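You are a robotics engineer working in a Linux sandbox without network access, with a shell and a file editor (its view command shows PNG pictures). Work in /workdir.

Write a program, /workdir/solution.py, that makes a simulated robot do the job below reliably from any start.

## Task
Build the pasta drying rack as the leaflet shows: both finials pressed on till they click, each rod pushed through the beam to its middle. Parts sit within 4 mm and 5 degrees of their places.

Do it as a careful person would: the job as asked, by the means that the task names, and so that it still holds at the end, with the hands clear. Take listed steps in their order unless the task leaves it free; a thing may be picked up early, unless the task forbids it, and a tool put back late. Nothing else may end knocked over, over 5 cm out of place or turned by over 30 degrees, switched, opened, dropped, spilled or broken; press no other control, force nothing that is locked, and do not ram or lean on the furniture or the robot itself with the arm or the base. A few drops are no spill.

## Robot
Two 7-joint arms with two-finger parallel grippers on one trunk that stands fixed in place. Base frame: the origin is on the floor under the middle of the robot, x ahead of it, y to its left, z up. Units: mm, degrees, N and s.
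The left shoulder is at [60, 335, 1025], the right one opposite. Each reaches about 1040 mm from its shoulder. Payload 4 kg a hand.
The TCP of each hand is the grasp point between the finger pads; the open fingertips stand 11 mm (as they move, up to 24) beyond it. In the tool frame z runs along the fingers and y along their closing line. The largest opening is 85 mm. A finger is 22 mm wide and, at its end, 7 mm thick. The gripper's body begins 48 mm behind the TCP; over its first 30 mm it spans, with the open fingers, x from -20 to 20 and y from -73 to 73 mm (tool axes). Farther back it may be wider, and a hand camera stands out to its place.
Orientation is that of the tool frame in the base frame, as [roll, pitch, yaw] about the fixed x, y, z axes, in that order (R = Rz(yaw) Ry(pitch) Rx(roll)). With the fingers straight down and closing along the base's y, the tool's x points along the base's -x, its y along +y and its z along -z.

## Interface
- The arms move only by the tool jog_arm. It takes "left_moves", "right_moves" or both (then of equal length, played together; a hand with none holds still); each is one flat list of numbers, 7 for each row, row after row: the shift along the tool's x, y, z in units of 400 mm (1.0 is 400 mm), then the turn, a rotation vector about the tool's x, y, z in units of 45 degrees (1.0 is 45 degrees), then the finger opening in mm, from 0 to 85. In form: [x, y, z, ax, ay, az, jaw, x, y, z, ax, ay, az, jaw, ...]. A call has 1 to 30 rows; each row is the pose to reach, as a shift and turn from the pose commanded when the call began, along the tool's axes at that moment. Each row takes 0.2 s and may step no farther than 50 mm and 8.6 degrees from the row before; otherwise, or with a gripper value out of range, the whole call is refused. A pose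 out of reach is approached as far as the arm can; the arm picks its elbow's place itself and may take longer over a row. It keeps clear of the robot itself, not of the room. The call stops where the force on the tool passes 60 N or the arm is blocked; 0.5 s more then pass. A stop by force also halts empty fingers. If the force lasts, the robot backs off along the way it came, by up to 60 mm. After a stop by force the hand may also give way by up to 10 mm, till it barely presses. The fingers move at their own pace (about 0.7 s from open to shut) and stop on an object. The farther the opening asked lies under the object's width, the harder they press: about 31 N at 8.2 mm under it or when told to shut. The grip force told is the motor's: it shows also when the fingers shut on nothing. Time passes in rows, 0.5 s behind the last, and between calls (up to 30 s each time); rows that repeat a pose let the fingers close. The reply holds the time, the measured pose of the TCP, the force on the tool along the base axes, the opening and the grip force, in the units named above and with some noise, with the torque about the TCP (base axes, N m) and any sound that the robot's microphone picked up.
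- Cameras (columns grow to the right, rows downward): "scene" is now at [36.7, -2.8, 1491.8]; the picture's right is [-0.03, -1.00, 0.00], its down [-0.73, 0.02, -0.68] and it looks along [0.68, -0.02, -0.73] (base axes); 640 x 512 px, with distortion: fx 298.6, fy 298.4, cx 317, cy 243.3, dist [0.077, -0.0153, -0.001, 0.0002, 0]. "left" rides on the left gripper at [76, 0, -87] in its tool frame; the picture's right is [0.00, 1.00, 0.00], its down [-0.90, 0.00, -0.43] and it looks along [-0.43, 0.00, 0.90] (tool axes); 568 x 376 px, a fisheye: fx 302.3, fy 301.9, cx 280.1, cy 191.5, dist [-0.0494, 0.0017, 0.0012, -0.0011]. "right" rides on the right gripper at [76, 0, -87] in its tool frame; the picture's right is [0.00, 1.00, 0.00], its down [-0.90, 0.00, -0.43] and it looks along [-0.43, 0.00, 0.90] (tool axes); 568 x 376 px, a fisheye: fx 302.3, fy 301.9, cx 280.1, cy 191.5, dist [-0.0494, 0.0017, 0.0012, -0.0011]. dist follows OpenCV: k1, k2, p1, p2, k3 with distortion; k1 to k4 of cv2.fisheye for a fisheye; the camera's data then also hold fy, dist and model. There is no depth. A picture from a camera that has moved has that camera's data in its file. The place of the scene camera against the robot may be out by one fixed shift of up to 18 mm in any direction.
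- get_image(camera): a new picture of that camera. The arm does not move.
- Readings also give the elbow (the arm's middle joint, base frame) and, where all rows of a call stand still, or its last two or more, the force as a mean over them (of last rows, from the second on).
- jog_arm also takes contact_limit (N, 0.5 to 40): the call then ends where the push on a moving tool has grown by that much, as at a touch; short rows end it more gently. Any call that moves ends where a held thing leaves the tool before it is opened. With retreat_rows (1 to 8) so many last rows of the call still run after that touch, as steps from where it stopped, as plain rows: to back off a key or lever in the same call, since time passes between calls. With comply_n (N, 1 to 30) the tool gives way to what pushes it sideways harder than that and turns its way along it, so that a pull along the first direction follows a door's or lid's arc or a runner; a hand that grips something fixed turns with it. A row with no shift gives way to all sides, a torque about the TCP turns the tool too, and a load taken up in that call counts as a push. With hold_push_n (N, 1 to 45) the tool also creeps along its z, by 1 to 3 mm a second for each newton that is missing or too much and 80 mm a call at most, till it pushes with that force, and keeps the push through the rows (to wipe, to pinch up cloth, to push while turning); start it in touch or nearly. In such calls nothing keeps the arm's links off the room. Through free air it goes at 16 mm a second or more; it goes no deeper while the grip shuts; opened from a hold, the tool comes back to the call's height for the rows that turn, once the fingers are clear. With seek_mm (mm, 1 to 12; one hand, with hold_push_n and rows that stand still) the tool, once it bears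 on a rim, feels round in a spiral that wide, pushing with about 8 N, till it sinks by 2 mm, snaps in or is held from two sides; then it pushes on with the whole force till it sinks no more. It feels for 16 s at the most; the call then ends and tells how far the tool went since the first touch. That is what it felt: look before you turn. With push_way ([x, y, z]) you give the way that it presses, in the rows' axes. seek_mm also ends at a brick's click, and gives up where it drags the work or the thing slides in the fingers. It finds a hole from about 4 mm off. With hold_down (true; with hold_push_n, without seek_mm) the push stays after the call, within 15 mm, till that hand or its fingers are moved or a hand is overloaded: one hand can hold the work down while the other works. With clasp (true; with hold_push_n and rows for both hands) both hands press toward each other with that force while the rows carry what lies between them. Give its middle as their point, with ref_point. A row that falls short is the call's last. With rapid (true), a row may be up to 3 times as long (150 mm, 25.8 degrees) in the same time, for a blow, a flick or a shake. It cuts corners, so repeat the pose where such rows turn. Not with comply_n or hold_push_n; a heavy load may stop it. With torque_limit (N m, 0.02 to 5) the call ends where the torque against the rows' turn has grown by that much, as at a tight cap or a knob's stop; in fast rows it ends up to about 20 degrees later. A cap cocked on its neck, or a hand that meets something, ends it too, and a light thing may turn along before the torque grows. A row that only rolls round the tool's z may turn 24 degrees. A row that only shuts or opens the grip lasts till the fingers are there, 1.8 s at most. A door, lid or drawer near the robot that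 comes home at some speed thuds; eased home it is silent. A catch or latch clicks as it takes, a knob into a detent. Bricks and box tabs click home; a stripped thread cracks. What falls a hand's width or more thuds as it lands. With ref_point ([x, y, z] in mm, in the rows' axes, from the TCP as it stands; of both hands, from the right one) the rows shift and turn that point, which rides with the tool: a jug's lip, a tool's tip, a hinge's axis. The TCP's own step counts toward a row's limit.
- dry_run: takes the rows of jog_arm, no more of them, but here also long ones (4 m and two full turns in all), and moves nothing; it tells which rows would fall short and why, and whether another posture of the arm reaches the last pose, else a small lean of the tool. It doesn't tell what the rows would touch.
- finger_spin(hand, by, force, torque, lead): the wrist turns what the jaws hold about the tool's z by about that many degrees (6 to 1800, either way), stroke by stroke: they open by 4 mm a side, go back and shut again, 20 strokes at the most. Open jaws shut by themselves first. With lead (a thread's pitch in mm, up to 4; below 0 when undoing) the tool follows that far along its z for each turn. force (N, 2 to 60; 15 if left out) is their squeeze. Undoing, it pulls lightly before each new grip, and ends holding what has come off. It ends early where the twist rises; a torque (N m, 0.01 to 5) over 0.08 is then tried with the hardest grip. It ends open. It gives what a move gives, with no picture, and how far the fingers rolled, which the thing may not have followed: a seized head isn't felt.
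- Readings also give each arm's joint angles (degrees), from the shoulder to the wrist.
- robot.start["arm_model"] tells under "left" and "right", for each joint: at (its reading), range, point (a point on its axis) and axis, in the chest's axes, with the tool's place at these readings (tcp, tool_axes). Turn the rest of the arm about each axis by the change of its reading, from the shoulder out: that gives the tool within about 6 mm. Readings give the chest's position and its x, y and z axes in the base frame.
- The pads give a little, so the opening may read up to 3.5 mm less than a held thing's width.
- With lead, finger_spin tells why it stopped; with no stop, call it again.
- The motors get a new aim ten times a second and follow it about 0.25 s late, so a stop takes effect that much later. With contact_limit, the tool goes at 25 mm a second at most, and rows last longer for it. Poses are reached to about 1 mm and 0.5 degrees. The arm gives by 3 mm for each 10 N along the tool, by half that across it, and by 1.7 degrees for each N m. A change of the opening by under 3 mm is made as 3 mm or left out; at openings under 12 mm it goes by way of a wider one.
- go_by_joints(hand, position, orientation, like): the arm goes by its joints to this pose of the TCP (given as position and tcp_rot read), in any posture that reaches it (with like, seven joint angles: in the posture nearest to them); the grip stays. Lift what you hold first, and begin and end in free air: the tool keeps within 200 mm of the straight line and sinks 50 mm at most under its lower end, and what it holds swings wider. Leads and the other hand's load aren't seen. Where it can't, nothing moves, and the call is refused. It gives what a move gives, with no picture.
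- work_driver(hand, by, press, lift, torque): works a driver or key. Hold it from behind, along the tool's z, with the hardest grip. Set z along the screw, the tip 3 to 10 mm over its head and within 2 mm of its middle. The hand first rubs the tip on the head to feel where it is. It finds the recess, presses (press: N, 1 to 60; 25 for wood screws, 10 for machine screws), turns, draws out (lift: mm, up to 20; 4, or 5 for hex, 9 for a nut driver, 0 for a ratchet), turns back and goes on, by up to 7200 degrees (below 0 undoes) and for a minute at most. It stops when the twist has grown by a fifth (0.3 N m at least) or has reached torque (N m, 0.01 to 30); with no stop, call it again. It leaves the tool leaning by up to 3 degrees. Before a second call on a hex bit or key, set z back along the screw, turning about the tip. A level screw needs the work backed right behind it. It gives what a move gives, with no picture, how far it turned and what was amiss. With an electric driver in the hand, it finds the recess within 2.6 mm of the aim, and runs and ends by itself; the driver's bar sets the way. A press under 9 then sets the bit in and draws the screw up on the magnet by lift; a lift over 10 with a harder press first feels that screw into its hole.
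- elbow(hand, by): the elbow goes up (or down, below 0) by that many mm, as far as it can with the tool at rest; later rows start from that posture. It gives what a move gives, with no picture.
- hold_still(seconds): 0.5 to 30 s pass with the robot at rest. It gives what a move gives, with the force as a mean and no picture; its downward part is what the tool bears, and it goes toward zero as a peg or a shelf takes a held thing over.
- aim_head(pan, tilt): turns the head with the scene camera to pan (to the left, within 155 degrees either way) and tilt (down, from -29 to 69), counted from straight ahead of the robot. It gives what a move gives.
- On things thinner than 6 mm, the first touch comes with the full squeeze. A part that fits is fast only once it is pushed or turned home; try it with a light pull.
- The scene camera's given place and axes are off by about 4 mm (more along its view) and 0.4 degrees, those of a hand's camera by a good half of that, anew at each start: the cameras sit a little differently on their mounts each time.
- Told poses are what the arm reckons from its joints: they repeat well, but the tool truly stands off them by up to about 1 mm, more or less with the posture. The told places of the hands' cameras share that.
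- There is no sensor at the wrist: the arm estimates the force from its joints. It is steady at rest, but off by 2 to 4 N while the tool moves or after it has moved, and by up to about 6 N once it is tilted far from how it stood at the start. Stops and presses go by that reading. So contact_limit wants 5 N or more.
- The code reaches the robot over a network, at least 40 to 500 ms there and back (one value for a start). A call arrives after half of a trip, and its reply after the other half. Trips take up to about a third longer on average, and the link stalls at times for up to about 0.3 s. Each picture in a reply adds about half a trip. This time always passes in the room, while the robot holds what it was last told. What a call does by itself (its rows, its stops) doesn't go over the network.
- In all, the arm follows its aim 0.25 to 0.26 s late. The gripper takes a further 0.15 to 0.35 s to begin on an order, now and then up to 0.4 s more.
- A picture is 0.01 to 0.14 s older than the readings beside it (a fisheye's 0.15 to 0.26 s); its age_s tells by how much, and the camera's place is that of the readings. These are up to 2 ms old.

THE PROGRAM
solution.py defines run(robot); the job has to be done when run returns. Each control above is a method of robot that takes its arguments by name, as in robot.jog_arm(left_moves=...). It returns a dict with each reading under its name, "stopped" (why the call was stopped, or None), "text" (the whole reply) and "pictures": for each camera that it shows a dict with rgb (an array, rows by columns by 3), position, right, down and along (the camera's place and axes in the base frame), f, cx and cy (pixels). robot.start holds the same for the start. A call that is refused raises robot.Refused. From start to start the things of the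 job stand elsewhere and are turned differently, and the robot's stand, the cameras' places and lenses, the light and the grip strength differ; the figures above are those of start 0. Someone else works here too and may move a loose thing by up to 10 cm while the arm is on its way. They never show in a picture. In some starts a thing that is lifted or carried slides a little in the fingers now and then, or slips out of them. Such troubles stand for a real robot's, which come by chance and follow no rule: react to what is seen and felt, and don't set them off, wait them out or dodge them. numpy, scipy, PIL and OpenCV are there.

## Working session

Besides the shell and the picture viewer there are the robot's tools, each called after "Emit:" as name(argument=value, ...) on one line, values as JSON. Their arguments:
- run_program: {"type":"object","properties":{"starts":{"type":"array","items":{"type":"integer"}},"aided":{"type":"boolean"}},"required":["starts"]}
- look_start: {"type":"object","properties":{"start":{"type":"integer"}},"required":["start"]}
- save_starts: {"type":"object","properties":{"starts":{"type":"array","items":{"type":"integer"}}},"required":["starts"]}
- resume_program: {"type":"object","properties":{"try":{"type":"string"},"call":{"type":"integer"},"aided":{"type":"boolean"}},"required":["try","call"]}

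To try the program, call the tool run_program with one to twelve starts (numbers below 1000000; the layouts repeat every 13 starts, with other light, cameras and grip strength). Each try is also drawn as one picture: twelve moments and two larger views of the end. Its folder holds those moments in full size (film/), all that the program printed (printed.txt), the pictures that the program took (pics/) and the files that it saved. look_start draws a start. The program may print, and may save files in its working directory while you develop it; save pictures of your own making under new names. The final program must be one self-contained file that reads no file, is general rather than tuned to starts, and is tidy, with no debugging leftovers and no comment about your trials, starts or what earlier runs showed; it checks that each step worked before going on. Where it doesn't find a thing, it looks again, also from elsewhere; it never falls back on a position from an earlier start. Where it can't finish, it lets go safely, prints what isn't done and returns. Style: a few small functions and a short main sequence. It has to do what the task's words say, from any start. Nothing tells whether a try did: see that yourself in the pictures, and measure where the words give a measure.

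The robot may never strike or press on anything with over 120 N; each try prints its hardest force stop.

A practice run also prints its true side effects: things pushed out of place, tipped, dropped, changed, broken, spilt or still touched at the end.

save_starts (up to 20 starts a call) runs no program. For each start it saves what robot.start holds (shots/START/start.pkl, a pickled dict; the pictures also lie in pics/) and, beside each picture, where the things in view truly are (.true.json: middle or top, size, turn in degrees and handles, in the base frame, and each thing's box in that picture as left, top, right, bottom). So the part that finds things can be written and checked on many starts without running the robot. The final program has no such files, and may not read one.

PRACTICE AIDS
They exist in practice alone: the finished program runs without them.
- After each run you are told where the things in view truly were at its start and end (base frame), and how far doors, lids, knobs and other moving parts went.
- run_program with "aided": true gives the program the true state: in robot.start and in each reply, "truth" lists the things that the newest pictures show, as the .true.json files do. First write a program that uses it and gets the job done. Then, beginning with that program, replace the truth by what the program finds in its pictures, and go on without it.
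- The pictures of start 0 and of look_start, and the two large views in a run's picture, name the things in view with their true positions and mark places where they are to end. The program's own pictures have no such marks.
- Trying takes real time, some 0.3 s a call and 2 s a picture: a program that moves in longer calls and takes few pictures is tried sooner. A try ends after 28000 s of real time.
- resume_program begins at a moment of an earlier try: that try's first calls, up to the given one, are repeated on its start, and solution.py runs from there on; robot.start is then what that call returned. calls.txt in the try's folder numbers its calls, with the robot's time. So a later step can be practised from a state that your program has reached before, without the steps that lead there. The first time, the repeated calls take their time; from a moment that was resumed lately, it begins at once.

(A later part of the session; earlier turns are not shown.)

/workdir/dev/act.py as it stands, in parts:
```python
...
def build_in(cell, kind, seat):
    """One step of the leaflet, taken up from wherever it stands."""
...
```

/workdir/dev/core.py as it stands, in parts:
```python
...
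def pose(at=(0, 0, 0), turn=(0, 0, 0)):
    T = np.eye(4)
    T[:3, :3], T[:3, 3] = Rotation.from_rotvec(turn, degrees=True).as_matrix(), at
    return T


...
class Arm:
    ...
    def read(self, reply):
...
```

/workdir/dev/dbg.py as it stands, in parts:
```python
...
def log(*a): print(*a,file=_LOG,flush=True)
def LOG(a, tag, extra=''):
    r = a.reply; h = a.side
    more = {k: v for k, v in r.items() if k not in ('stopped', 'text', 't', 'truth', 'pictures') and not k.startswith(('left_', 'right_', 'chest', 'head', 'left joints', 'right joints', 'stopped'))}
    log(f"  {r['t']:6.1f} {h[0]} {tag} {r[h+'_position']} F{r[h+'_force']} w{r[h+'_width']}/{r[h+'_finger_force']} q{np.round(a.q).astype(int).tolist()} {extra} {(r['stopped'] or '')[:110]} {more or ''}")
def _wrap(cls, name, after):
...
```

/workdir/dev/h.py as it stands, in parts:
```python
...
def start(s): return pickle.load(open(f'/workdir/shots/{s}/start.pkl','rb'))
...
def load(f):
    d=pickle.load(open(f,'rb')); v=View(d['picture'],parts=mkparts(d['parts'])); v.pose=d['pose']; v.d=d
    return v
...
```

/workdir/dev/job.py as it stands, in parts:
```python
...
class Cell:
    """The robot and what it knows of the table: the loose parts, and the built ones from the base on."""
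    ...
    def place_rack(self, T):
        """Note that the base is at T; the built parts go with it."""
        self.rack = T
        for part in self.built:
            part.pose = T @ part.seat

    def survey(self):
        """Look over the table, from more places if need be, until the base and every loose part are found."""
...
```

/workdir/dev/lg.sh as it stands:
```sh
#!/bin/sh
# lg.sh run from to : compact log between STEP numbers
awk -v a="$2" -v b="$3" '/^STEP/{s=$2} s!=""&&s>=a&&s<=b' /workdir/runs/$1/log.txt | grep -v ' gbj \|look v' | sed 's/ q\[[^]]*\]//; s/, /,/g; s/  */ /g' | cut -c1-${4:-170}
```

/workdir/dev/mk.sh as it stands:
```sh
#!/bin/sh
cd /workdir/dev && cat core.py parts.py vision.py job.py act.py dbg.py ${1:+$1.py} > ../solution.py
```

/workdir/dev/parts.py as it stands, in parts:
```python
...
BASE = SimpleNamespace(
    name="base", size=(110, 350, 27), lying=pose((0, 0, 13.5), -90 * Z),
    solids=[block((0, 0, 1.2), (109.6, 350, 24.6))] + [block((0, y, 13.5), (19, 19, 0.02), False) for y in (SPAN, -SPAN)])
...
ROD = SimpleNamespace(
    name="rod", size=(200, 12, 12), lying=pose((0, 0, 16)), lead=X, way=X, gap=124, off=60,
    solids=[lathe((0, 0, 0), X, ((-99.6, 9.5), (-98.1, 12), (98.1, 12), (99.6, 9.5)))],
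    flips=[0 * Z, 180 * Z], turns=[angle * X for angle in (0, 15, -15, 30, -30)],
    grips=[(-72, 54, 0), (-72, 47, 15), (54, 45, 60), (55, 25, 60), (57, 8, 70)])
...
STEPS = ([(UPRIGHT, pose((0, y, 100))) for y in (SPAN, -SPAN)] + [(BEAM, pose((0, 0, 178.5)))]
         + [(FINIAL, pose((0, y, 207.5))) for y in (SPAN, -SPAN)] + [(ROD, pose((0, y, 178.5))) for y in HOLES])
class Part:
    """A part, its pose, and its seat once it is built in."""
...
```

```bash
cd /workdir/runs/020_start0; ls -l --time-style=full-iso v000.pkl log.txt | cut -c30-; ls v*.pkl | wc -l; sh /workdir/dev/lg.sh 020_start0 3 5 | sed 's/ e\[[^]]*\]//'
```

```text
9 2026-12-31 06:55:27.752034292 +0000 log.txt
145
STEP 3 finial 0
 262.8 l move [633.7,104.4,858.6] F[-1.2,1.0,0.5] w40.8/0.0 
 fit v25 finial share 0.95 weak 0.91 d[2.5,-1.3,-0.1,-0.0,-0.0,0.0] at [661.3,88.6,754.0]
 265.1 l move [661.3,88.4,802.5] F[-1.8,0.6,0.1] w40.8/0.1 
 fit v26 finial share 1.00 weak 1.00 d[0.3,0.6,0.2,-0.0,-0.0,-0.0] at [661.6,89.2,754.2]
 267.1 l move [661.6,89.6,802.4] F[-2.0,-0.2,-0.5] w40.8/0.1 
 269.0 l move [661.6,89.1,768.3] F[-1.4,0.1,1.4] w40.8/0.1 cl 
 270.3 l move [661.5,89.0,768.6] F[-1.4,0.0,1.7] w27.6/30.1 
 272.1 l move [661.5,89.7,856.9] F[-0.9,0.4,-0.3] w27.6/30.6 
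 279.0 l move [751.5,66.5,1045.2] F[-1.9,-1.4,0.2] w27.6/30.5 
 fit v27 beam share 0.78 weak 0.54 d[-0.7,-0.6,-0.2,-0.0,-0.1,0.0] at [792.9,-82.2,931.8]
 fit v27 finial share 1.00 weak 1.00 d[-0.5,0.3,0.1,-0.0,0.3,-0.0] at [751.3,66.1,1031.2]
 fit v27 finial share 1.00 weak 1.00 d[-0.3,0.2,-0.0,-0.0,-0.0,-0.0] at [751.3,66.1,1031.5]
 281.2 l move [785.9,68.3,995.7] F[-0.9,-0.3,2.2] w27.6/30.7 
 fit v28 beam share 0.95 weak 0.92 d[-0.2,0.2,0.4,-0.0,-0.0,-0.0] at [792.7,-82.0,932.4]
 fit v28 finial share 1.00 weak 1.00 d[-0.3,-0.1,-0.3,0.0,0.3,0.0] at [785.0,68.2,982.9]
 fit v28 finial share 1.00 weak 1.00 d[-0.2,-0.1,-0.2,0.0,-0.0,0.0] at [785.0,68.2,983.0]
 283.2 l move [785.7,67.7,996.0] F[-0.9,-1.1,1.7] w27.6/30.6 
 285.0 l move [785.4,67.5,976.7] F[-0.5,-0.1,4.9] w27.6/30.5 cl 
 286.3 l move [786.4,67.6,976.6] F[-2.4,0.1,8.2] w27.6/30.5 
 287.7 l move [785.7,67.6,975.6] F[-2.1,-0.6,11.1] w27.6/30.7 {'heard': 'snap'}
 288.4 l move [785.4,67.7,975.6] F[-0.4,-1.3,4.4] w27.6/30.8 
 289.6 l move [785.5,68.9,972.4] F[-0.7,-0.8,1.3] w38.0/0.0 
 291.8 l move [721.7,63.6,1065.2] F[-0.2,0.3,1.1] w38.0/0.1 
 fit v29 finial share 0.96 weak 0.89 d[0.1,-0.8,0.2,0.0,0.1,-0.0] at [785.2,67.0,961.5]
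STEP 4 finial 0
 309.8 r move [623.7,-69.5,858.5] F[2.1,0.3,0.0] w40.0/0.1 
 fit v30 finial share 0.92 weak 0.83 d[5.7,-0.5,-0.1,-0.0,0.0,0.0] at [651.3,-88.6,753.9]
 312.1 r move [651.5,-89.0,801.8] F[1.6,-1.7,-0.8] w40.0/0.0 
 fit v31 finial share 0.20 weak 0.05 d[-2.9,2.3,0.0,-0.0,-0.0,-0.0] at [648.4,-86.3,753.9]
TROUBLE the finial is not where it should be
 324.4 l move [630.1,288.7,1079.8] F[-1.4,1.1,-0.3] w85.3/0.0 
 328.4 l move [549.1,-7.6,1051.5] F[-0.6,1.6,0.9] w85.3/0.1 
 340.4 r move [628.0,-326.8,1079.5] F[1.1,-1.8,1.4] w85.3/0.0 
 fit v32 base share 0.98 weak 0.95 d[-5.7,-0.2,-0.2,-0.0,-0.0,-0.4] at [791.3,-81.4,753.3]
 fit v33 finial share 1.00 weak 1.00 d[1.8,-1.3,0.1,-0.0,0.0,-0.0] at [698.9,-95.4,754.1]
 fit v32 rod share 1.00 weak 1.00 d[-1.0,0.6,-0.0,0.0,-0.0,1.2] at [689.4,279.0,756.0]
 fit v32 rod share 0.97 weak 0.96 d[-1.1,0.5,-0.0,0.0,0.0,-1.8] at [721.5,356.5,756.0]
 fit v32 rod share 0.91 weak 0.62 d[1.0,-0.1,0.0,0.0,0.0,-1.7] at [735.9,396.0,756.0]
 fit v34 rod share 1.00 weak 1.00 d[0.7,-0.9,-0.0,-0.0,-0.0,-0.6] at [721.7,-429.9,756.0]
 fit v34 rod share 1.00 weak 1.00 d[-1.1,-2.3,-0.1,-0.0,0.0,-0.6] at [669.6,-364.1,755.9]
 fit v34 rod share 0.92 weak 0.66 d[1.1,-1.5,0.0,0.0,-0.0,-0.6] at [747.3,-462.9,756.0]
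 fit v32 rod share 0.87 weak 0.36 d[0.9,-0.0,-0.0,0.0,0.0,-1.8] at [703.7,318.4,756.0]
 fit v34 rod share 0.83 weak 0.14 d[1.1,-1.5,0.0,0.0,-0.0,-0.6] at [694.5,-398.1,756.0]
STEP 4 finial 1
 351.1 r move [679.6,-73.8,858.4] F[3.1,0.3,0.0] w40.0/0.0 
 fit v35 finial share 0.88 weak 0.74 d[6.0,-1.0,-0.0,-0.0,0.0,-0.0] at [704.9,-96.4,754.0]
 353.5 r move [704.8,-95.5,802.2] F[2.2,-0.6,0.4] w40.0/0.1 
 fit v36 finial share 1.00 weak 1.00 d[-0.2,-0.0,0.3,-0.0,-0.0,-0.0] at [704.7,-96.4,754.4]
 355.4 r move [704.5,-96.9,802.4] F[1.8,0.1,0.4] w40.0/0.0 
 357.3 r move [705.0,-95.8,768.0] F[0.6,0.1,0.8] w40.0/0.0 cl 
 358.7 r move [705.0,-95.8,767.9] F[0.7,0.1,0.7] w27.6/31.2 
 360.5 r move [704.3,-96.5,857.9] F[2.5,-0.3,-1.2] w27.6/31.0 
 368.3 r move [764.4,-232.1,1045.8] F[2.2,-0.7,-0.2] w27.6/31.2 
 fit v37 beam share 0.87 weak 0.79 d[5.0,1.2,-0.9,0.0,-0.1,0.0] at [796.3,-80.2,931.1]
 fit v37 finial share 1.00 weak 1.00 d[0.6,-0.7,-0.2,0.1,3.8,0.1] at [765.7,-231.4,1032.9]
 fit v37 finial share 0.89 weak 0.75 d[0.6,-0.3,0.8,0.0,0.0,0.0] at [765.4,-231.9,1032.1]
 370.7 r move [803.2,-230.6,995.9] F[1.7,-0.2,0.7] w27.6/30.5 
 fit v38 beam share 0.82 weak 0.62 d[-1.4,-0.1,-0.0,0.0,0.0,-0.1] at [794.9,-80.3,932.0]
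 fit v38 finial share 0.96 weak 0.88 d[0.6,-0.5,-1.0,0.1,1.0,0.0] at [804.0,-229.7,982.9]
 fit v38 finial share 0.76 weak 0.57 d[0.0,-0.2,0.0,0.0,0.0,0.0] at [803.9,-230.0,981.7]
 372.7 r move [801.5,-231.3,996.8] F[2.3,0.2,-0.1] w27.6/30.7 
 fit v39 beam share 0.95 weak 0.84 d[0.7,0.1,1.0,0.0,-0.1,0.2] at [795.6,-80.2,933.0]
 fit v39 finial share 0.96 weak 0.88 d[0.9,-0.6,-1.1,0.1,1.2,0.1] at [802.9,-230.1,984.0]
 fit v39 finial share 0.75 weak 0.56 d[0.1,-0.2,0.1,0.0,0.0,0.0] at [802.7,-230.5,982.5]
 375.0 r move [802.1,-230.7,998.1] F[2.6,-0.3,0.2] w27.6/30.8 
 fit v40 beam share 0.92 weak 0.79 d[-0.1,0.0,0.6,0.0,-0.0,-0.1] at [795.5,-80.1,932.6]
 fit v40 finial share 0.96 weak 0.88 d[1.1,-0.2,-1.6,0.0,1.0,0.0] at [803.4,-229.0,985.6]
 fit v40 finial share 0.96 weak 0.89 d[0.1,-0.1,-0.4,0.0,0.0,0.0] at [803.1,-229.1,984.0]
 377.1 r move [801.6,-231.3,997.8] F[2.5,0.4,-0.4] w27.6/30.3 
 379.0 r move [802.2,-231.0,976.3] F[2.8,0.5,6.3] w27.6/30.9 cl 
 380.2 r move [802.3,-230.9,976.2] F[2.3,0.5,9.8] w27.6/31.2 
 381.5 r move [801.9,-231.1,975.3] F[1.7,-0.1,13.7] w27.6/30.8 {'heard': 'snap'}
 382.3 r move [801.6,-231.1,975.3] F[3.1,0.3,5.8] w27.6/30.8 
 383.9 r move [801.4,-231.2,975.2] F[2.5,0.6,0.8] w38.0/0.2 
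 386.0 r move [739.4,-232.9,1062.9] F[2.7,-0.9,0.3] w38.0/0.1 
 fit v41 finial share 0.96 weak 0.90 d[0.1,-0.1,0.5,0.0,0.1,-0.0] at [803.1,-230.0,962.0]
STEP 5 rod 0
 404.9 l move [632.1,439.0,848.7] F[-1.5,0.5,2.1] w23.9/0.1 
 fit v42 rod share 1.00 weak 1.00 d[3.2,-0.8,0.1,-0.0,-0.0,0.0] at [739.1,395.2,756.1]
 408.0 l move [672.8,423.3,805.0] F[-1.7,-0.5,2.2] w23.7/0.2 
 fit v43 rod share 1.00 weak 1.00 d[-0.5,0.3,0.0,0.0,0.0,0.0] at [738.6,395.4,756.2]
 409.9 l move [671.9,422.6,805.0] F[-1.1,-0.1,1.6] w23.7/0.1 
 411.9 l move [672.0,423.1,769.5] F[-1.2,1.0,1.6] w23.7/0.0 cl 
 413.2 l move [671.9,423.1,769.7] F[-1.1,1.0,1.7] w11.7/30.6 
 415.7 l move [672.5,422.9,858.4] F[-1.3,-0.4,0.2] w11.7/31.1 
 423.4 l move [545.6,22.9,980.9] F[-1.7,-1.3,1.9] w11.7/30.7 
 fit v44 beam share 0.95 weak 0.84 d[-2.5,-1.9,-0.0,-0.0,-0.0,-0.1] at [793.0,-82.0,932.0]
 fit v44 rod share 0.94 weak 0.84 d[-0.0,0.2,0.1,-0.1,0.1,0.0] at [617.5,26.7,967.8]
 fit v44 rod share 0.93 weak 0.81 d[0.1,0.2,0.0,-0.1,0.0,0.0] at [617.5,26.7,967.8]
 425.7 l move [591.6,23.9,944.8] F[-1.4,-0.5,0.8] w11.7/31.3 
 fit v45 beam share 0.96 weak 0.86 d[-0.3,0.2,-0.2,-0.0,-0.0,0.0] at [792.7,-81.8,931.8]
 fit v45 rod share 0.91 weak 0.74 d[-0.2,-0.1,0.3,0.1,0.2,-0.0] at [663.7,27.4,931.4]
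 fit v45 rod share 0.93 weak 0.81 d[0.1,-0.1,0.1,0.1,0.0,-0.0] at [663.7,27.4,931.6]
 427.7 l move [591.7,24.1,945.3] F[-1.3,-0.8,0.9] w11.7/30.9 
 429.3 l move [610.0,25.0,945.1] F[-2.4,-1.3,2.2] w11.7/30.6 cl 
 fit v46 beam share 0.94 weak 0.81 d[0.1,-0.2,0.1,0.0,-0.2,-0.0] at [792.8,-82.0,931.8]
 433.1 l move [660.2,27.4,944.2] F[-2.0,-0.3,1.8] w11.7/30.6 cl 
 fit v47 beam share 0.97 weak 0.89 d[0.3,-0.8,0.1,-0.0,-0.1,-0.1] at [793.0,-82.6,931.9]
 437.2 l move [715.5,30.0,944.8] F[-3.0,-0.4,1.4] w11.7/30.5 cl 
 fit v48 beam share 0.98 weak 0.92 d[-0.1,-0.3,0.2,-0.1,-0.3,-0.1] at [792.6,-82.1,931.9]
 439.6 l move [714.6,30.2,945.1] F[-2.1,-0.2,1.6] w21.6/0.0 
 441.8 l move [626.1,25.1,1010.0] F[-1.9,-1.0,1.3] w21.6/0.1 
 fit v49 beam share 0.94 weak 0.83 d[0.6,-0.6,0.1,-0.0,-0.1,-0.2] at [793.3,-82.4,932.1]
 fit v49 rod share 0.99 weak 0.99 d[0.0,0.2,-0.0,-0.0,-0.0,-0.2] at [787.6,33.3,931.7]ls: cannot access 'v000.pkl': No such file or directory
```

```bash
cd /workdir/runs/020_start0; sh /workdir/dev/lg.sh 020_start0 11 11 | sed 's/ e\[[^]]*\]//' | head -75
```

```text
STEP 11 rod 0
 723.7 r move [696.3,-342.6,864.6] F[1.2,-0.4,1.7] w24.7/0.0 
 fit v95 rod share 1.00 weak 1.00 d[2.9,1.6,0.1,0.0,-0.0,-0.1] at [672.5,-362.4,756.1]
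 726.0 r move [715.6,-328.6,804.1] F[1.1,-0.9,0.9] w24.7/0.1 
 fit v96 rod share 0.97 weak 0.86 d[0.1,0.1,0.3,0.0,-0.0,0.1] at [672.6,-362.3,756.3]
 728.0 r move [715.3,-328.8,804.6] F[1.4,-0.6,1.0] w24.7/0.1 
 729.9 r move [716.3,-327.7,770.4] F[0.6,-1.1,2.3] w24.7/0.1 cl 
 731.1 r move [716.2,-327.8,770.3] F[0.5,-1.1,2.3] w11.7/30.8 
 732.9 r move [715.2,-327.6,860.3] F[1.6,-0.6,-0.5] w11.7/30.5 
 737.7 r move [706.6,-167.0,1000.4] F[2.8,-0.6,0.7] w11.7/30.6 
 fit v97 beam share 0.90 weak 0.77 d[-0.3,0.0,0.8,0.0,-0.0,-0.1] at [796.5,-79.7,932.8]
 fit v97 rod share 0.91 weak 0.78 d[-0.9,-1.0,0.9,0.2,-1.3,0.1] at [651.0,-168.9,986.8]
 fit v97 rod share 0.86 weak 0.77 d[-0.6,-0.9,-0.1,0.1,-0.0,0.1] at [651.1,-168.9,986.6]
 740.0 r move [733.0,-166.9,947.0] F[2.0,-0.3,2.0] w11.7/30.7 
 fit v98 beam share 0.88 weak 0.69 d[-0.1,-0.3,0.7,-0.0,-0.0,-0.0] at [796.4,-80.0,932.7]
 fit v98 rod share 0.85 weak 0.72 d[-1.8,-0.1,-0.2,0.1,-0.8,-0.1] at [675.2,-168.5,933.4]
 fit v98 rod share 0.91 weak 0.83 d[-0.1,-0.1,0.0,0.1,-0.0,-0.1] at [677.0,-168.3,933.2]
 742.0 r move [732.6,-166.4,946.7] F[1.9,0.2,1.8] w11.7/31.2 
 743.5 r move [751.2,-165.8,945.7] F[0.4,-0.4,0.5] w11.7/31.0 cl 
 fit v99 beam share 0.91 weak 0.73 d[-0.3,0.1,-0.1,-0.0,0.3,0.0] at [796.1,-79.9,932.7]
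 745.9 r move [760.8,-165.9,946.4] F[-0.3,-1.0,1.2] w11.7/30.4 cl 
 fit v100 beam share 0.84 weak 0.05 d[-0.1,-0.0,0.5,0.0,0.0,-0.0] at [796.4,-80.0,933.3]
 748.1 r move [760.8,-164.7,946.9] F[-0.1,-1.0,1.6] w21.6/0.1 
 750.2 r move [714.3,-168.5,1045.6] F[2.4,-1.0,1.2] w21.6/0.0 
 fit v101 beam share 0.82 weak 0.65 d[0.5,0.5,0.5,0.0,-0.0,0.0] at [796.9,-79.5,932.5]
 fit v101 rod share 1.00 weak 1.00 d[3.2,0.4,-0.0,0.0,-1.3,-0.8] at [708.8,-165.4,930.1]
 755.4 r move [602.0,-169.5,1031.8] F[3.0,-0.3,0.4] w24.4/0.0 
 fit v102 rod share 0.89 weak 0.27 d[-1.0,0.4,-0.0,0.0,-0.6,0.1] at [707.8,-165.3,929.1]
 757.9 r move [632.7,-167.9,977.4] F[1.3,0.2,0.6] w24.4/0.1 
 fit v103 rod share 0.94 weak 0.66 d[-1.7,-0.5,0.0,-0.0,-0.2,-0.1] at [706.2,-165.6,928.7]
 759.9 r move [631.7,-168.6,976.8] F[1.7,0.6,0.7] w24.4/0.1 
 761.8 r move [631.1,-168.3,941.9] F[2.1,-0.9,1.1] w24.4/0.1 cl 
 763.0 r move [631.1,-168.1,942.8] F[2.0,-0.5,0.8] w11.7/30.6 
 763.7 r move [631.1,-171.1,946.9] F[1.5,-0.1,-1.4] w11.7/30.3 
 766.0 r move [662.8,-169.0,948.7] F[0.4,-1.8,2.2] w11.7/30.5 cl stopped in row 5 (right hand): the force on the tool changed by as much a
 fit v104 beam share 0.92 weak 0.82 d[4.5,-0.0,1.3,-0.1,0.3,0.4] at [801.4,-79.5,933.9]
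 769.2 r move [661.3,-169.1,948.6] F[2.9,-1.1,0.3] w21.6/0.0 
 771.3 r move [594.1,-172.4,1031.7] F[3.6,-0.5,-0.9] w21.6/0.0 
 fit v105 beam share 0.91 weak 0.79 d[0.2,0.0,1.3,0.1,-0.0,-0.0] at [797.1,-79.5,933.3]
 fit v105 rod share 0.98 weak 0.90 d[-6.8,0.4,-0.0,0.0,-0.6,-0.9] at [730.5,-164.6,933.9]
 775.0 r move [624.0,-167.2,1035.1] F[1.6,-0.5,1.4] w24.7/0.0 
 fit v106 rod share 1.00 weak 1.00 d[0.0,0.5,-0.2,0.0,-1.0,0.3] at [730.6,-164.3,932.5]
 777.3 r move [655.6,-167.4,980.9] F[2.0,-1.9,1.3] w24.7/0.0 
 fit v107 rod share 1.00 weak 1.00 d[-0.2,0.0,-0.3,0.0,-0.5,0.1] at [730.4,-164.4,931.6]
 779.2 r move [654.9,-167.2,980.0] F[2.3,-1.6,1.5] w24.7/0.1 
 781.2 r move [655.8,-167.2,944.7] F[2.7,-0.3,1.5] w24.7/0.0 cl 
 782.7 r move [655.8,-167.3,944.8] F[2.7,-0.3,1.5] w11.7/31.1 
 783.5 r move [656.2,-169.5,948.6] F[2.7,0.5,0.6] w11.7/30.3 
 785.3 r move [686.9,-167.8,949.3] F[2.1,-0.1,1.4] w11.7/30.8 cl 
 fit v108 beam share 0.93 weak 0.85 d[-0.5,-0.0,-0.2,0.0,-0.2,-0.0] at [796.6,-79.5,933.1]
 788.8 r move [717.7,-166.7,951.8] F[3.3,-0.3,1.3] w11.7/30.9 cl stopped in row 5 (right hand): the force on the tool changed by as much as 
 fit v109 beam share 0.91 weak 0.81 d[-0.4,-0.3,0.1,-0.0,0.3,0.3] at [796.7,-79.7,933.4]
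 791.2 r move [717.8,-166.6,952.4] F[3.5,0.1,0.8] w21.6/0.1 
 793.3 r move [648.7,-170.3,1037.9] F[2.8,0.4,-0.2] w21.6/0.1 
 fit v110 beam share 0.89 weak 0.78 d[-0.5,0.2,1.4,0.0,-0.0,0.2] at [796.6,-79.3,933.4]
 fit v110 rod share 0.96 weak 0.93 d[-1.5,0.6,-0.1,0.0,0.8,-0.7] at [790.3,-162.0,936.2]
 796.9 r move [683.2,-165.8,1038.1] F[2.8,-1.4,0.9] w24.7/0.1 
 fit v111 rod share 0.96 weak 0.93 d[-0.1,0.1,-0.3,0.0,1.0,0.0] at [790.2,-162.0,936.1]
 799.3 r move [715.6,-165.5,984.3] F[1.6,-1.4,1.6] w24.7/0.1 
 fit v112 rod share 0.93 weak 0.84 d[0.9,-0.1,-0.5,0.0,0.7,0.0] at [791.2,-162.1,935.6]
 801.2 r move [716.6,-165.1,983.7] F[1.4,-1.7,1.7] w24.7/0.0 
 803.1 r move [715.6,-165.7,949.4] F[0.9,-0.6,0.8] w24.7/0.1 cl 
 804.3 r move [715.5,-165.9,949.4] F[0.6,-1.0,0.8] w11.7/31.1 
 805.1 r move [715.4,-166.3,946.3] F[0.2,-1.5,3.4] w11.7/31.1 
 806.4 r move [722.8,-166.6,949.6] F[-1.5,-1.5,0.3] w11.7/30.9 cl stopped in row 2 (right hand): the force on the tool changed by as much as
 fit v113 beam share 0.92 weak 0.82 d[6.0,0.0,0.6,0.0,1.3,0.2] at [802.6,-79.3,933.9]
 808.8 r move [724.1,-166.2,948.3] F[1.1,-1.4,-0.6] w21.6/0.0 
 811.0 r move [649.5,-171.2,1033.2] F[2.2,-0.4,-0.3] w21.6/0.0 
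TROUBLE the rod does not sit right
 827.5 l move [629.7,289.0,1080.0] F[-0.9,0.7,0.1] w85.3/0.1 
 831.7 l move [549.0,-7.4,1051.3] F[-1.8,1.0,0.1] w85.3/0.0 
 843.6 r move [632.8,-350.7,1079.8] F[0.5,-1.2,0.5] w85.3/0.0 
 fit v116 base share 0.94 weak 0.83 d[-1.5,-0.7,-0.1,0.0,-0.0,-0.3] at [793.0,-81.9,753.4]
 fit v116 rod share 0.82 weak 0.20 d[0.6,-1.3,0.0,0.0,-0.0,-0.7] at [699.0,-395.4,756.0]
STEP 11 rod 1
```

```bash
cd /workdir/runs/020_start0; sh /workdir/dev/lg.sh 020_start0 11 11 400 | grep -A9 '^ 761.8\|^ 781.2' | grep move; grep -n . calls.txt | sed -n '1,3p'; awk '$0 ~ /74[0-9]\.[0-9]|75[0-5]\.[0-9]/' calls.txt | cut -c1-200 | tail -22; sh /workdir/dev/lg.sh 020_start0 6 10 | grep -c stopped; sh /workdir/dev/lg.sh 020_start0 6 10 | grep 'fit.* rod\|STEP' | awk '/STEP/{print prev} {prev=$0} END{print prev}'
```

```text
 761.8 r move [631.1,-168.3,941.9] F[2.1,-0.9,1.1] w24.4/0.1 e[-0.3,-0.2,0.1,0.2,0.1,0.2] cl 
 763.0 r move [631.1,-168.1,942.8] F[2.0,-0.5,0.8] w11.7/30.6 
 763.7 r move [631.1,-171.1,946.9] F[1.5,-0.1,-1.4] w11.7/30.3 e[-0.4,0.5,-0.2,-0.1,-0.3,0.2] 
 766.0 r move [662.8,-169.0,948.7] F[0.4,-1.8,2.2] w11.7/30.5 e[-17.3,0.0,-16.2,-0.3,0.0,0.2] cl stopped in row 5 (right hand): the force on the tool changed by as much as was asked; the commanded pose now l {'heard': 'pop'}
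 769.2 r move [661.3,-169.1,948.6] F[2.9,-1.1,0.3] w21.6/0.0 
 771.3 r move [594.1,-172.4,1031.7] F[3.6,-0.5,-0.9] w21.6/0.0 e[-0.2,-0.3,2.1,0.1,-0.1,-0.1] 
 775.0 r move [624.0,-167.2,1035.1] F[1.6,-0.5,1.4] w24.7/0.0 e[0.0,-0.8,0.8,-0.0,0.1,0.0] 
 781.2 r move [655.8,-167.2,944.7] F[2.7,-0.3,1.5] w24.7/0.0 e[0.0,-0.0,0.5,-0.2,0.2,-0.2] cl 
 782.7 r move [655.8,-167.3,944.8] F[2.7,-0.3,1.5] w11.7/31.1 
 783.5 r move [656.2,-169.5,948.6] F[2.7,0.5,0.6] w11.7/30.3 e[0.2,0.2,0.2,-0.1,0.1,0.1] 
 785.3 r move [686.9,-167.8,949.3] F[2.1,-0.1,1.4] w11.7/30.8 e[0.4,0.1,-0.4,0.1,-0.0,-0.2] cl 
 788.8 r move [717.7,-166.7,951.8] F[3.3,-0.3,1.3] w11.7/30.9 e[-5.2,0.6,-8.1,0.1,-0.2,0.1] cl stopped in row 5 (right hand): the force on the tool changed by as much as was asked; the commanded pose now l 
 791.2 r move [717.8,-166.6,952.4] F[3.5,0.1,0.8] w21.6/0.1 
 793.3 r move [648.7,-170.3,1037.9] F[2.8,0.4,-0.2] w21.6/0.1 e[-0.7,-0.2,-0.4,-0.0,0.0,0.0] 
1:1 1.4 s aim_head
2:2 2.4 s hold_still
3:3 2.5 s get_image
476 740.0 s jog_arm
477 741.0 s hold_still
478 741.1 s get_image
479 742.0 s jog_arm
480 743.5 s jog_arm
481 744.6 s hold_still
482 744.6 s get_image
483 745.9 s jog_arm
484 747.0 s hold_still
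485 747.0 s get_image
486 748.1 s jog_arm
487 750.2 s jog_arm
488 751.3 s hold_still
489 751.3 s get_image
490 754.2 s go_by_joints
491 755.4 s jog_arm
0

 fit v57 rod share 0.98 weak 0.97 d[-0.1,0.5,-0.0,0.0,0.3,-0.1] at [790.2,-0.2,931.7]
 fit v66 rod share 0.92 weak 0.48 d[2.2,-0.0,-0.0,-0.0,0.4,-0.1] at [792.6,-32.7,931.3]
 fit v74 rod share 0.98 weak 0.98 d[-0.2,0.2,-0.0,0.0,0.4,-0.0] at [793.5,-65.7,931.4]
 fit v82 rod share 1.00 weak 0.98 d[-1.6,-0.0,-0.0,0.0,0.3,-0.0] at [795.3,-96.2,933.4]
 fit v94 rod share 1.00 weak 1.00 d[0.2,0.4,-0.0,0.0,0.0,-1.2] at [799.7,-129.1,933.1]
```

```bash
cd /workdir/runs/020_start0; grep -o "^ *[0-9.]* .\|'heard.*" log.txt | grep -B1 heard | tr '\n' ' '; echo; grep -n "^STEP [567]" -B2 log.txt | cut -c1-80; awk '$2>385 && $2<400' calls.txt; cd /workdir/dev; python3 - <<'E'
s=open('dbg.py').read()
s=s.replace("{(r['stopped'] or '')[:110]}","{(r['stopped'] or '')[:220]}")
s+='''
class Counted:
    def __init__(s,r): s.r=r; s.n=0; s.start=r.start; s.Refused=r.Refused; s.truth=None
    def __getattr__(s,name):
        def call(**k):
            s.n+=1; out=getattr(s.r,name)(**k)
            if name=='get_image' and 'truth' in out:
                log('      T',' | '.join(f"{t['name'].split()[-1][:3]} {[int(v) for v in t['centre']]} {int(t['yaw'])} {t['tilt']} {[int(v) for v in t['foot_top_z']]}" for t in out['truth'] if WANT(t)))
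            if name in('hold_still','get_image') and 'heard' in out: log('   HEARD',out['heard'])
            return out
        return call
WANT=lambda t:t['centre'][2]>775 and t['name'].split()[-1] in('beam','rod','finial')
def resumed(robot,s,step):
    now=dict(robot.start); robot.start.update(pickle.load(open(f'/workdir/shots/{s}/start.pkl','rb')))
    c=Cell(robot)
    for a in c.arms: a.read(robot.hold_still(seconds=0.5))
    far=pose((3000,0,0))
    c.built=[Part(BASE,far,np.eye(4))]+[Part(k,far,seat) for k,seat in STEPS[:step]]
    c.place_rack(c.table@pose((315,590,753.5)))
    c.survey()
    return c
'''
open('dbg.py','w').write(s)
E
cat > e11.py <<'E'
def run(robot):
    robot=Counted(robot); cell=resumed(robot,0,5)
    ROD.grips=[g for g in ROD.grips if g[0]>0]
    for number,(kind,seat) in list(enumerate(STEPS))[5:7]:
        log("STEP",number,kind.name,robot.n)
        try: build_in(cell,kind,seat)
        except Trouble as t: print(t); log('TROUBLE',t); break
E
sh mk.sh e11
```

```text
   287.7 l 'heard': 'snap'} --    381.5 r 'heard': 'snap'} --    766.0 r 'heard': 'pop'} 
266-     look v41
267-     fit v41 finial share 0.96 weak 0.90 d[0.1, -0.1, 0.5, 0.0, 0.1, -0.0] a
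268:STEP 5 rod 0
--
307-     fit v49 beam share 0.94 weak 0.83 d[0.6, -0.6, 0.1, -0.0, -0.1, -0.2] a
308-     fit v49 rod share 0.99 weak 0.99 d[0.0, 0.2, -0.0, -0.0, -0.0, -0.2] at
309:STEP 6 rod 0
--
349-     fit v57 beam share 0.94 weak 0.85 d[0.6, -0.0, -0.0, -0.0, 0.0, 0.2] at
350-     fit v57 rod share 0.98 weak 0.97 d[-0.1, 0.5, -0.0, 0.0, 0.3, -0.1] at 
351:STEP 7 rod 0
217 386.0 s jog_arm
218 387.1 s hold_still
219 387.1 s get_image
220 397.3 s go_by_joints
```

Emit:
resume_program(try="020_start0", call=219, aided=true)

```text
start 0: the program ran to its end; ended at 600 s after 166 calls; force stops 0; side effects: none; picture: runs/021_start0/film.png
truly, at the start (base frame, mm): pasta rack base middle [794.0, -82.0, 753.0], turned -87.0 degrees; rack upright middle [584.0, 108.0, 754.0], turned -97.0 degrees; rack upright middle [584.0, -137.0, 754.0], turned -92.0 degrees; rack beam middle [523.0, -15.0, 755.0], turned 90.0 degrees; drying rod middle [739.0, 395.0, 756.0], turned -112.0 degrees; drying rod middle [723.0, 357.0, 756.0], turned -112.0 degrees; drying rod middle [707.0, 318.0, 756.0], turned -112.0 degrees; drying rod middle [691.0, 279.0, 756.0], turned -112.0 degrees; drying rod middle [670.0, -365.0, 756.0], turned -51.0 degrees; drying rod middle [696.0, -397.0, 756.0], turned -51.0 degrees; drying rod middle [723.0, -430.0, 756.0], turned -51.0 degrees; drying rod middle [749.0, -463.0, 756.0], turned -51.0 degrees; rack finial middle [662.0, 90.0, 754.0], turned -144.0 degrees; rack finial middle [649.0, -89.0, 754.0], turned -161.0 degrees
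truly, at the end (base frame, mm): pasta rack base middle [794.0, -82.0, 753.0], turned -87.0 degrees; rack upright middle [786.0, 67.0, 853.0], turned -177.0 degrees; rack upright middle [801.0, -232.0, 853.0], turned 3.0 degrees; rack beam middle [794.0, -83.0, 932.0], turned 93.0 degrees; drying rod middle [785.0, 32.0, 932.0], turned -87.0 degrees; drying rod middle [775.0, -2.0, 932.0], turned -86.0 degrees; drying rod middle [707.0, 318.0, 756.0], turned -112.0 degrees; drying rod middle [691.0, 279.0, 756.0], turned -112.0 degrees; drying rod middle [670.0, -365.0, 756.0], turned -51.0 degrees; drying rod middle [696.0, -397.0, 756.0], turned -51.0 degrees; drying rod middle [723.0, -430.0, 756.0], turned -51.0 degrees; drying rod middle [749.0, -463.0, 756.0], turned -51.0 degrees; rack finial middle [787.0, 68.0, 961.0], turned -112.0 degrees; rack finial middle [801.0, -232.0, 961.0], turned -111.0 degrees; rod rest middle [710.0, -414.0, 746.0], turned -51.0 degrees; pasta rack leaflet middle [997.0, 79.0, 873.0], turned -91.0 degrees
the rod does not sit right
```

```bash
sh /workdir/dev/lg.sh 021_start0 5 6 330 | sed 's/ | fin [^|]*//g; s/stopped in row.*asked;/STOP/; s/ F\[[^]]*\]//; s/ weak [0-9.]*//' | grep -v 'w23\.\|w24\.' | awk '/STEP 6/{n=1} {print}' | sed -n '8,62p'
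```

```text
 458.0 l move [690.5,30.6,999.5] w11.7/30.9 e[-0.5,-0.2,-0.4,0.1,-0.1,-0.1] 
 T bea [793,-82,932] 93 0 [917,947] | rod [636,28,985] -87 90 [979,991]| fin [801,-232,961] -111 0 [947,975]
 fit v9 beam share 0.93 d[1.8,-2.3,-0.2,-0.1,-0.1,0.1] at [792.7,-82.7,931.8]
 fit v9 rod share 0.88 d[-0.7,0.4,0.5,-0.1,0.7,0.0] at [635.4,27.5,984.5]
 fit v9 rod share 0.89 d[-0.3,0.5,0.0,-0.1,-0.0,0.0] at [635.3,27.5,985.7]
 460.5 l move [718.8,29.1,945.1] w11.7/30.8 e[0.4,0.7,0.3,-0.3,0.2,0.4] 
 T bea [793,-82,932] 93 0 [917,947] | rod [664,27,931] -88 90 [924,938]| fin [801,-232,961] -111 0 [947,975]
 fit v10 beam share 0.96 d[-0.0,0.2,-0.0,-0.1,-0.0,0.0] at [792.6,-82.4,932.0]
 fit v10 rod share 0.82 d[-0.5,-0.4,0.8,0.1,0.1,0.1] at [663.4,26.8,930.4]
 fit v10 rod share 0.87 d[-0.2,-0.4,0.1,0.0,-0.0,0.0] at [663.3,26.7,931.3]
 462.5 l move [718.9,30.3,945.1] w11.7/31.2 e[0.4,-0.7,0.6,0.1,-0.1,0.1] 
 464.1 l move [736.8,30.2,945.8] w11.7/31.0 e[-0.4,0.3,-0.5,-0.1,0.3,-0.0] cl 
 T bea [793,-82,932] 93 0 [917,947] | rod [682,28,932] -87 90 [925,938]| fin [801,-232,961] -111 0 [947,975]
 fit v11 beam share 0.89 d[-0.0,-0.3,-0.0,-0.1,-0.0,-0.1] at [792.6,-82.7,932.0]
 466.5 l move [747.7,31.5,945.4] w11.7/31.0 e[0.3,-0.5,0.3,0.2,-0.2,0.1] cl 
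 T bea [794,-82,932] 93 0 [917,947] | rod [693,29,932] -87 90 [926,938]| fin [801,-232,961] -111 0 [947,975]
 fit v12 beam share 0.88 d[0.5,-2.3,3.4,0.0,-0.3,-0.2] at [793.1,-84.8,935.4]
 468.9 l move [747.4,31.3,945.7] w21.6/0.1 
 471.0 l move [701.6,28.7,1045.3] w21.6/0.1 e[0.2,0.1,0.3,0.0,0.1,-0.0] 
 T bea [794,-82,932] 93 0 [917,947] | rod [693,29,927] -87 93 [916,938]| fin [801,-232,961] -111 0 [947,975]
 fit v13 beam share 0.88 d[0.5,-0.2,0.2,-0.0,0.0,-0.1] at [793.2,-82.7,932.2]
 fit v13 rod share 1.00 d[2.3,-0.4,-0.0,-0.0,-1.8,0.1] at [695.1,28.0,929.4]
 T bea [794,-82,932] 93 0 [917,947] | rod [693,29,927] -87 93 [916,938]| fin [801,-232,961] -111 0 [947,975]
 fit v14 rod share 0.89 d[-1.4,0.5,-0.1,0.0,-0.9,0.1] at [693.8,28.3,927.9]
 T bea [794,-82,932] 93 0 [917,947] | rod [693,29,927] -87 93 [916,938]| fin [801,-232,961] -111 0 [947,975]
 fit v15 rod share 1.00 d[-1.0,0.2,-0.0,0.0,-0.4,0.0] at [692.9,28.3,927.2]
 485.0 l move [618.0,24.6,940.9] w11.7/30.8 
 485.8 l move [618.7,24.6,947.8] w11.7/30.3 e[0.5,-0.1,-0.0,0.0,-0.4,-0.0] 
 488.5 l move [673.7,27.7,947.1] w11.7/31.1 e[0.3,-0.5,0.7,-0.1,0.1,-0.2] cl 
 T bea [794,-82,932] 93 0 [917,947] | rod [747,31,931] -87 91 [923,939]| fin [801,-232,961] -111 0 [947,975]
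 fit v16 beam share 0.98 d[0.2,0.0,-0.3,-0.1,-0.2,-0.0] at [793.4,-82.7,932.0]
 491.9 l move [712.6,29.3,947.4] w11.7/30.4 e[-0.4,-0.2,-0.2,-0.1,0.2,-0.2] cl 
 T bea [794,-82,932] 93 0 [917,947] | rod [787,33,932] -87 91 [923,940]| fin [801,-232,961] -111 0 [947,975]
 fit v17 beam share 0.94 d[0.0,-0.1,-0.3,-0.1,-0.2,-0.0] at [793.2,-82.8,932.0]
 494.3 l move [712.4,29.1,947.5] w21.6/0.1 
 496.5 l move [643.6,25.9,1033.8] w21.6/0.1 e[0.2,0.3,-0.4,-0.2,0.1,0.1] 
 T bea [794,-82,932] 93 0 [917,947] | rod [787,33,932] -87 90 [926,937]| fin [801,-232,961] -111 0 [947,975]
 fit v18 beam share 0.92 d[0.3,-0.2,0.3,-0.0,-0.0,0.1] at [793.5,-82.9,932.3]
 fit v18 rod share 0.99 d[-0.5,-0.3,-0.0,-0.0,0.5,-0.2] at [786.6,32.3,932.4]
STEP 6 rod 76
 T bea [794,-82,932] 93 0 [917,947] | rod [787,33,932] -87 90 [926,937]| fin [801,-232,961] -111 0 [947,975]
 fit v19 rod share 0.98 d[1.1,-0.6,0.0,-0.0,-0.0,0.2] at [722.0,356.2,756.0]
 T bea [794,-82,932] 93 0 [917,947] | rod [787,33,932] -87 90 [926,937]| fin [801,-232,961] -111 0 [947,975]
 fit v20 rod share 0.94 d[1.1,-0.6,0.3,-0.0,-0.0,-0.0] at [723.1,355.7,756.3]
 512.5 l move [774.2,334.2,769.4] w11.7/30.8 
 514.4 l move [773.4,334.8,860.4] w11.7/30.7 e[-0.2,0.0,-0.8,0.1,-0.1,-0.2] 
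 EXC swing Refused it found no way there; nothing moved
 527.3 l move [695.2,-4.6,1000.5] w11.7/31.4 e[0.2,-0.5,-0.3,-0.1,0.3,-0.0] 
 T bea [794,-82,932] 93 0 [917,947] | rod [787,33,932] -87 90 [926,937] | rod [640,-7,987] -87 91 [980,993]| fin [801,-232,961] -111 0 [947,975]
 fit v21 beam share 0.96 d[-0.0,-0.6,-0.1,-0.1,-0.1,-0.1] at [793.4,-83.5,931.9]
 fit v21 rod share 0.87 d[-0.8,0.5,-0.5,-0.1,1.5,0.0] at [639.9,-7.9,985.3]
 fit v21 rod share 0.87 d[-0.6,0.5,-0.1,-0.1,-0.0,-0.0] at [639.9,-7.9,986.5]
 529.7 l move [721.2,-4.2,944.5] w11.7/30.4 e[-0.3,0.3,0.9,0.0,-0.1,-0.2] 
 T bea [794,-82,932] 93 0 [917,947] | rod [787,33,932] -87 90 [926,937] | rod [666,-7,931] -87 90 [925,938]| fin [801,-232,961] -111 0 [947,975]
 fit v22 beam share 0.97 d[-0.2,0.3,0.1,-0.1,-0.0,-0.0] at [793.3,-83.2,932.1]
```

```bash
sh /workdir/dev/lg.sh 021_start0 6 6 330 | sed 's/ | fin [^|]*//g; s/| fin [^|]*//g; s/stopped in row.*asked;/STOP/; s/ weak [0-9.]*//; s/| rod \[78[4-8],3[23],[^|]*//' | grep -v 'w23\.\|w24\.' | sed -n '22,80p'
```

```text
 fit v23 beam share 0.92 d[-0.4,-0.2,0.5,-0.1,-0.0,-0.1] at [792.9,-83.3,932.6]
 535.9 l move [749.4,-1.6,945.1] F[-2.0,-0.4,1.3] w11.7/31.0 e[-0.7,-0.6,0.2,0.1,0.0,-0.0] cl 
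 T bea [794,-82,932] 93 0 [917,947] | rod [694,-4,932] -87 90 [925,938]
 fit v24 beam share 0.71 d[-0.1,0.0,2.1,0.1,-0.1,-0.0] at [793.2,-83.2,934.2]
 538.2 l move [749.4,-1.7,945.4] F[-2.1,-0.3,1.6] w22.4/0.0 
 540.5 l move [703.4,-4.9,1044.8] F[0.3,0.1,0.3] w22.4/0.0 e[0.3,1.2,0.3,-0.0,0.0,0.0] 
 T bea [794,-82,932] 93 0 [917,947] | rod [694,-4,927] -87 93 [916,938]
 fit v25 beam share 0.87 d[0.3,-0.5,0.4,-0.0,-0.0,0.0] at [793.6,-83.6,932.4]
 fit v25 rod share 1.00 d[2.6,0.1,-0.0,0.0,-1.6,0.0] at [696.8,-5.0,929.3]
 545.3 l move [589.7,-10.4,1031.0] F[-0.7,-0.8,2.5] w22.4/0.0 e[-0.1,0.1,-0.0,-0.2,-0.1,0.1] 
 T bea [794,-82,932] 93 0 [917,947] | rod [694,-4,927] -87 93 [916,938]
 fit v26 rod share 0.86 d[-0.9,0.5,-0.0,0.0,-0.2,0.1] at [695.9,-4.7,928.8]
 548.0 l move [621.0,-8.0,976.8] F[-1.4,-0.5,1.2] w22.4/0.0 e[-0.3,-0.5,0.5,0.5,0.1,0.1] 
 T bea [794,-82,932] 93 0 [917,947] | rod [694,-4,927] -87 93 [916,938]
 fit v27 rod share 0.96 d[-1.3,0.0,-0.0,-0.0,-0.8,0.0] at [694.6,-4.8,927.5]
 550.0 l move [620.2,-9.4,976.7] F[-1.6,0.0,0.6] w22.4/0.0 e[0.8,0.8,-0.3,-0.4,0.3,-0.0] 
 552.0 l move [619.5,-8.1,940.9] F[-1.7,-0.2,2.5] w22.4/0.0 e[-0.2,-0.5,-0.1,-0.1,-0.3,0.2] cl 
 553.4 l move [619.5,-8.1,940.9] F[-1.6,-0.1,2.6] w11.7/30.4 
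 554.1 l move [619.9,-9.5,946.5] F[-2.5,-0.5,-0.5] w11.7/30.5 e[-0.5,0.1,0.4,0.2,-0.3,-0.4] 
 557.1 l move [675.0,-6.2,947.3] F[-1.8,-0.8,1.1] w11.7/30.6 e[0.1,-0.5,-0.1,0.1,0.3,0.1] cl 
 T bea [793,-82,932] 93 1 [917,947] | rod [750,-2,932] -87 91 [924,939]
 fit v28 beam share 0.97 d[-0.7,0.8,-0.1,-0.0,-0.7,0.0] at [793.0,-82.8,932.3]
 559.9 l move [688.2,-7.1,952.5] F[-2.0,-1.0,1.0] w11.7/30.6 e[-17.5,1.0,-21.1,0.2,0.5,0.1] cl STOP the commanded pose now lies on the row's line,as far along as the tool got {'heard': 'pop'}
 HEARD snap
 T bea [795,-83,932] 92 1 [917,947] | rod [762,-2,933] -87 88 [924,943]
 fit v29 beam share 0.95 d[0.6,0.2,-0.3,-0.1,0.4,-0.3] at [794.2,-83.5,932.1]
 562.3 l move [688.1,-6.9,952.3] F[-1.5,-1.3,0.9] w21.6/0.0 
 564.6 l move [617.8,-10.4,1037.4] F[-1.0,-0.8,1.3] w21.6/0.1 e[0.1,-0.2,-0.4,-0.0,-0.0,0.0] 
 T bea [794,-83,932] 93 0 [917,947] | rod [761,-2,931] -86 92 [922,940]
 fit v30 beam share 0.94 d[-0.1,-0.1,0.3,-0.0,-0.1,-0.0] at [793.6,-83.7,932.3]
 fit v30 rod share 0.82 d[-3.3,0.3,-0.0,-0.0,-0.5,0.6] at [759.5,-3.4,938.0]
 T bea [794,-83,932] 93 0 [917,947] | rod [761,-2,931] -86 92 [922,940]
 fit v31 rod share 0.84 d[0.5,0.4,-0.1,-0.0,-0.6,0.2] at [759.9,-3.1,937.5]
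 T bea [794,-83,932] 93 0 [917,947] | rod [761,-2,931] -86 92 [922,940]
 fit v32 rod share 0.82 d[1.1,-0.0,-0.3,0.0,-1.3,0.0] at [760.9,-3.1,936.5]
 575.7 l move [686.8,-7.8,949.5] F[-0.7,0.0,2.8] w11.7/30.5 
 576.4 l move [686.4,-6.4,949.9] F[-2.9,0.9,3.1] w11.7/30.7 e[0.9,0.1,-1.4,-0.3,0.0,-0.2] 
 577.9 l move [695.3,-6.5,952.8] F[-1.8,0.6,1.0] w11.7/30.6 e[-12.9,0.7,-15.9,0.1,0.1,0.1] cl STOP the commanded pose now lies on the row's line,as far along as the tool got {'heard': 'pop'}
 HEARD snap
 T bea [794,-83,932] 93 0 [917,947] | rod [769,-2,932] -87 90 [926,938]
 fit v33 beam share 0.95 d[-0.2,-0.1,-0.4,-0.1,-0.1,0.1] at [793.3,-83.8,931.9]
 580.1 l move [694.8,-7.2,953.0] F[-1.3,0.0,0.8] w21.6/0.1 
 582.2 l move [626.6,-9.9,1039.9] F[-0.7,-0.2,0.8] w21.6/0.1 e[-0.2,-0.4,-0.9,-0.1,0.1,0.1] 
 T bea [794,-83,932] 93 0 [917,947] | rod [768,-2,931] -86 92 [923,940]
 fit v34 beam share 0.93 d[0.1,-0.1,0.1,-0.0,-0.1,0.1] at [793.7,-83.8,932.1]
 fit v34 rod share 0.96 d[-3.0,0.5,-0.1,0.0,0.6,1.3] at [766.8,-3.3,937.0]
 T bea [794,-83,932] 93 0 [917,947] | rod [768,-2,931] -86 92 [923,940]
 fit v35 rod share 0.79 d[0.4,0.3,-0.1,-0.0,-0.4,0.1] at [767.2,-3.0,936.7]
 T bea [794,-83,932] 93 0 [917,947] | rod [768,-2,931] -86 92 [923,940]
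 fit v36 rod share 0.84 d[1.1,0.2,-0.3,-0.0,-0.9,0.0] at [768.2,-2.7,936.0]
 593.3 l move [693.0,-7.6,948.9] F[-1.7,-0.8,2.4] w11.7/30.9 
 594.0 l move [693.3,-6.5,948.9] F[-2.5,0.3,4.1] w11.7/30.3 e[0.8,0.3,-1.5,-0.3,0.2,-0.3] 
 595.4 l move [701.3,-7.0,951.7] F[-0.7,0.0,0.8] w11.7/30.3 e[-8.0,1.2,-12.1,-0.0,-0.3,-0.2] cl STOP the commanded pose now lies on the row's line,as far along as the tool got {'heard': 'pop'}
 HEARD snap
 T bea [794,-83,932] 93 0 [917,947] | rod [776,-2,932] -86 90 [926,939]
 fit v37 beam share 0.97 d[-0.0,-0.1,-0.3,-0.1,-0.3,0.0] at [793.7,-83.9,931.8]
 597.8 l move [701.1,-7.1,951.9] F[-0.8,-0.2,1.7] w21.6/0.1 
 599.9 l move [632.6,-10.1,1037.7] F[-0.7,-0.8,-0.2] w21.6/0.0 e[-0.4,-0.2,0.1,0.0,0.1,0.0] 
TROUBLE the rod does not sit right
```

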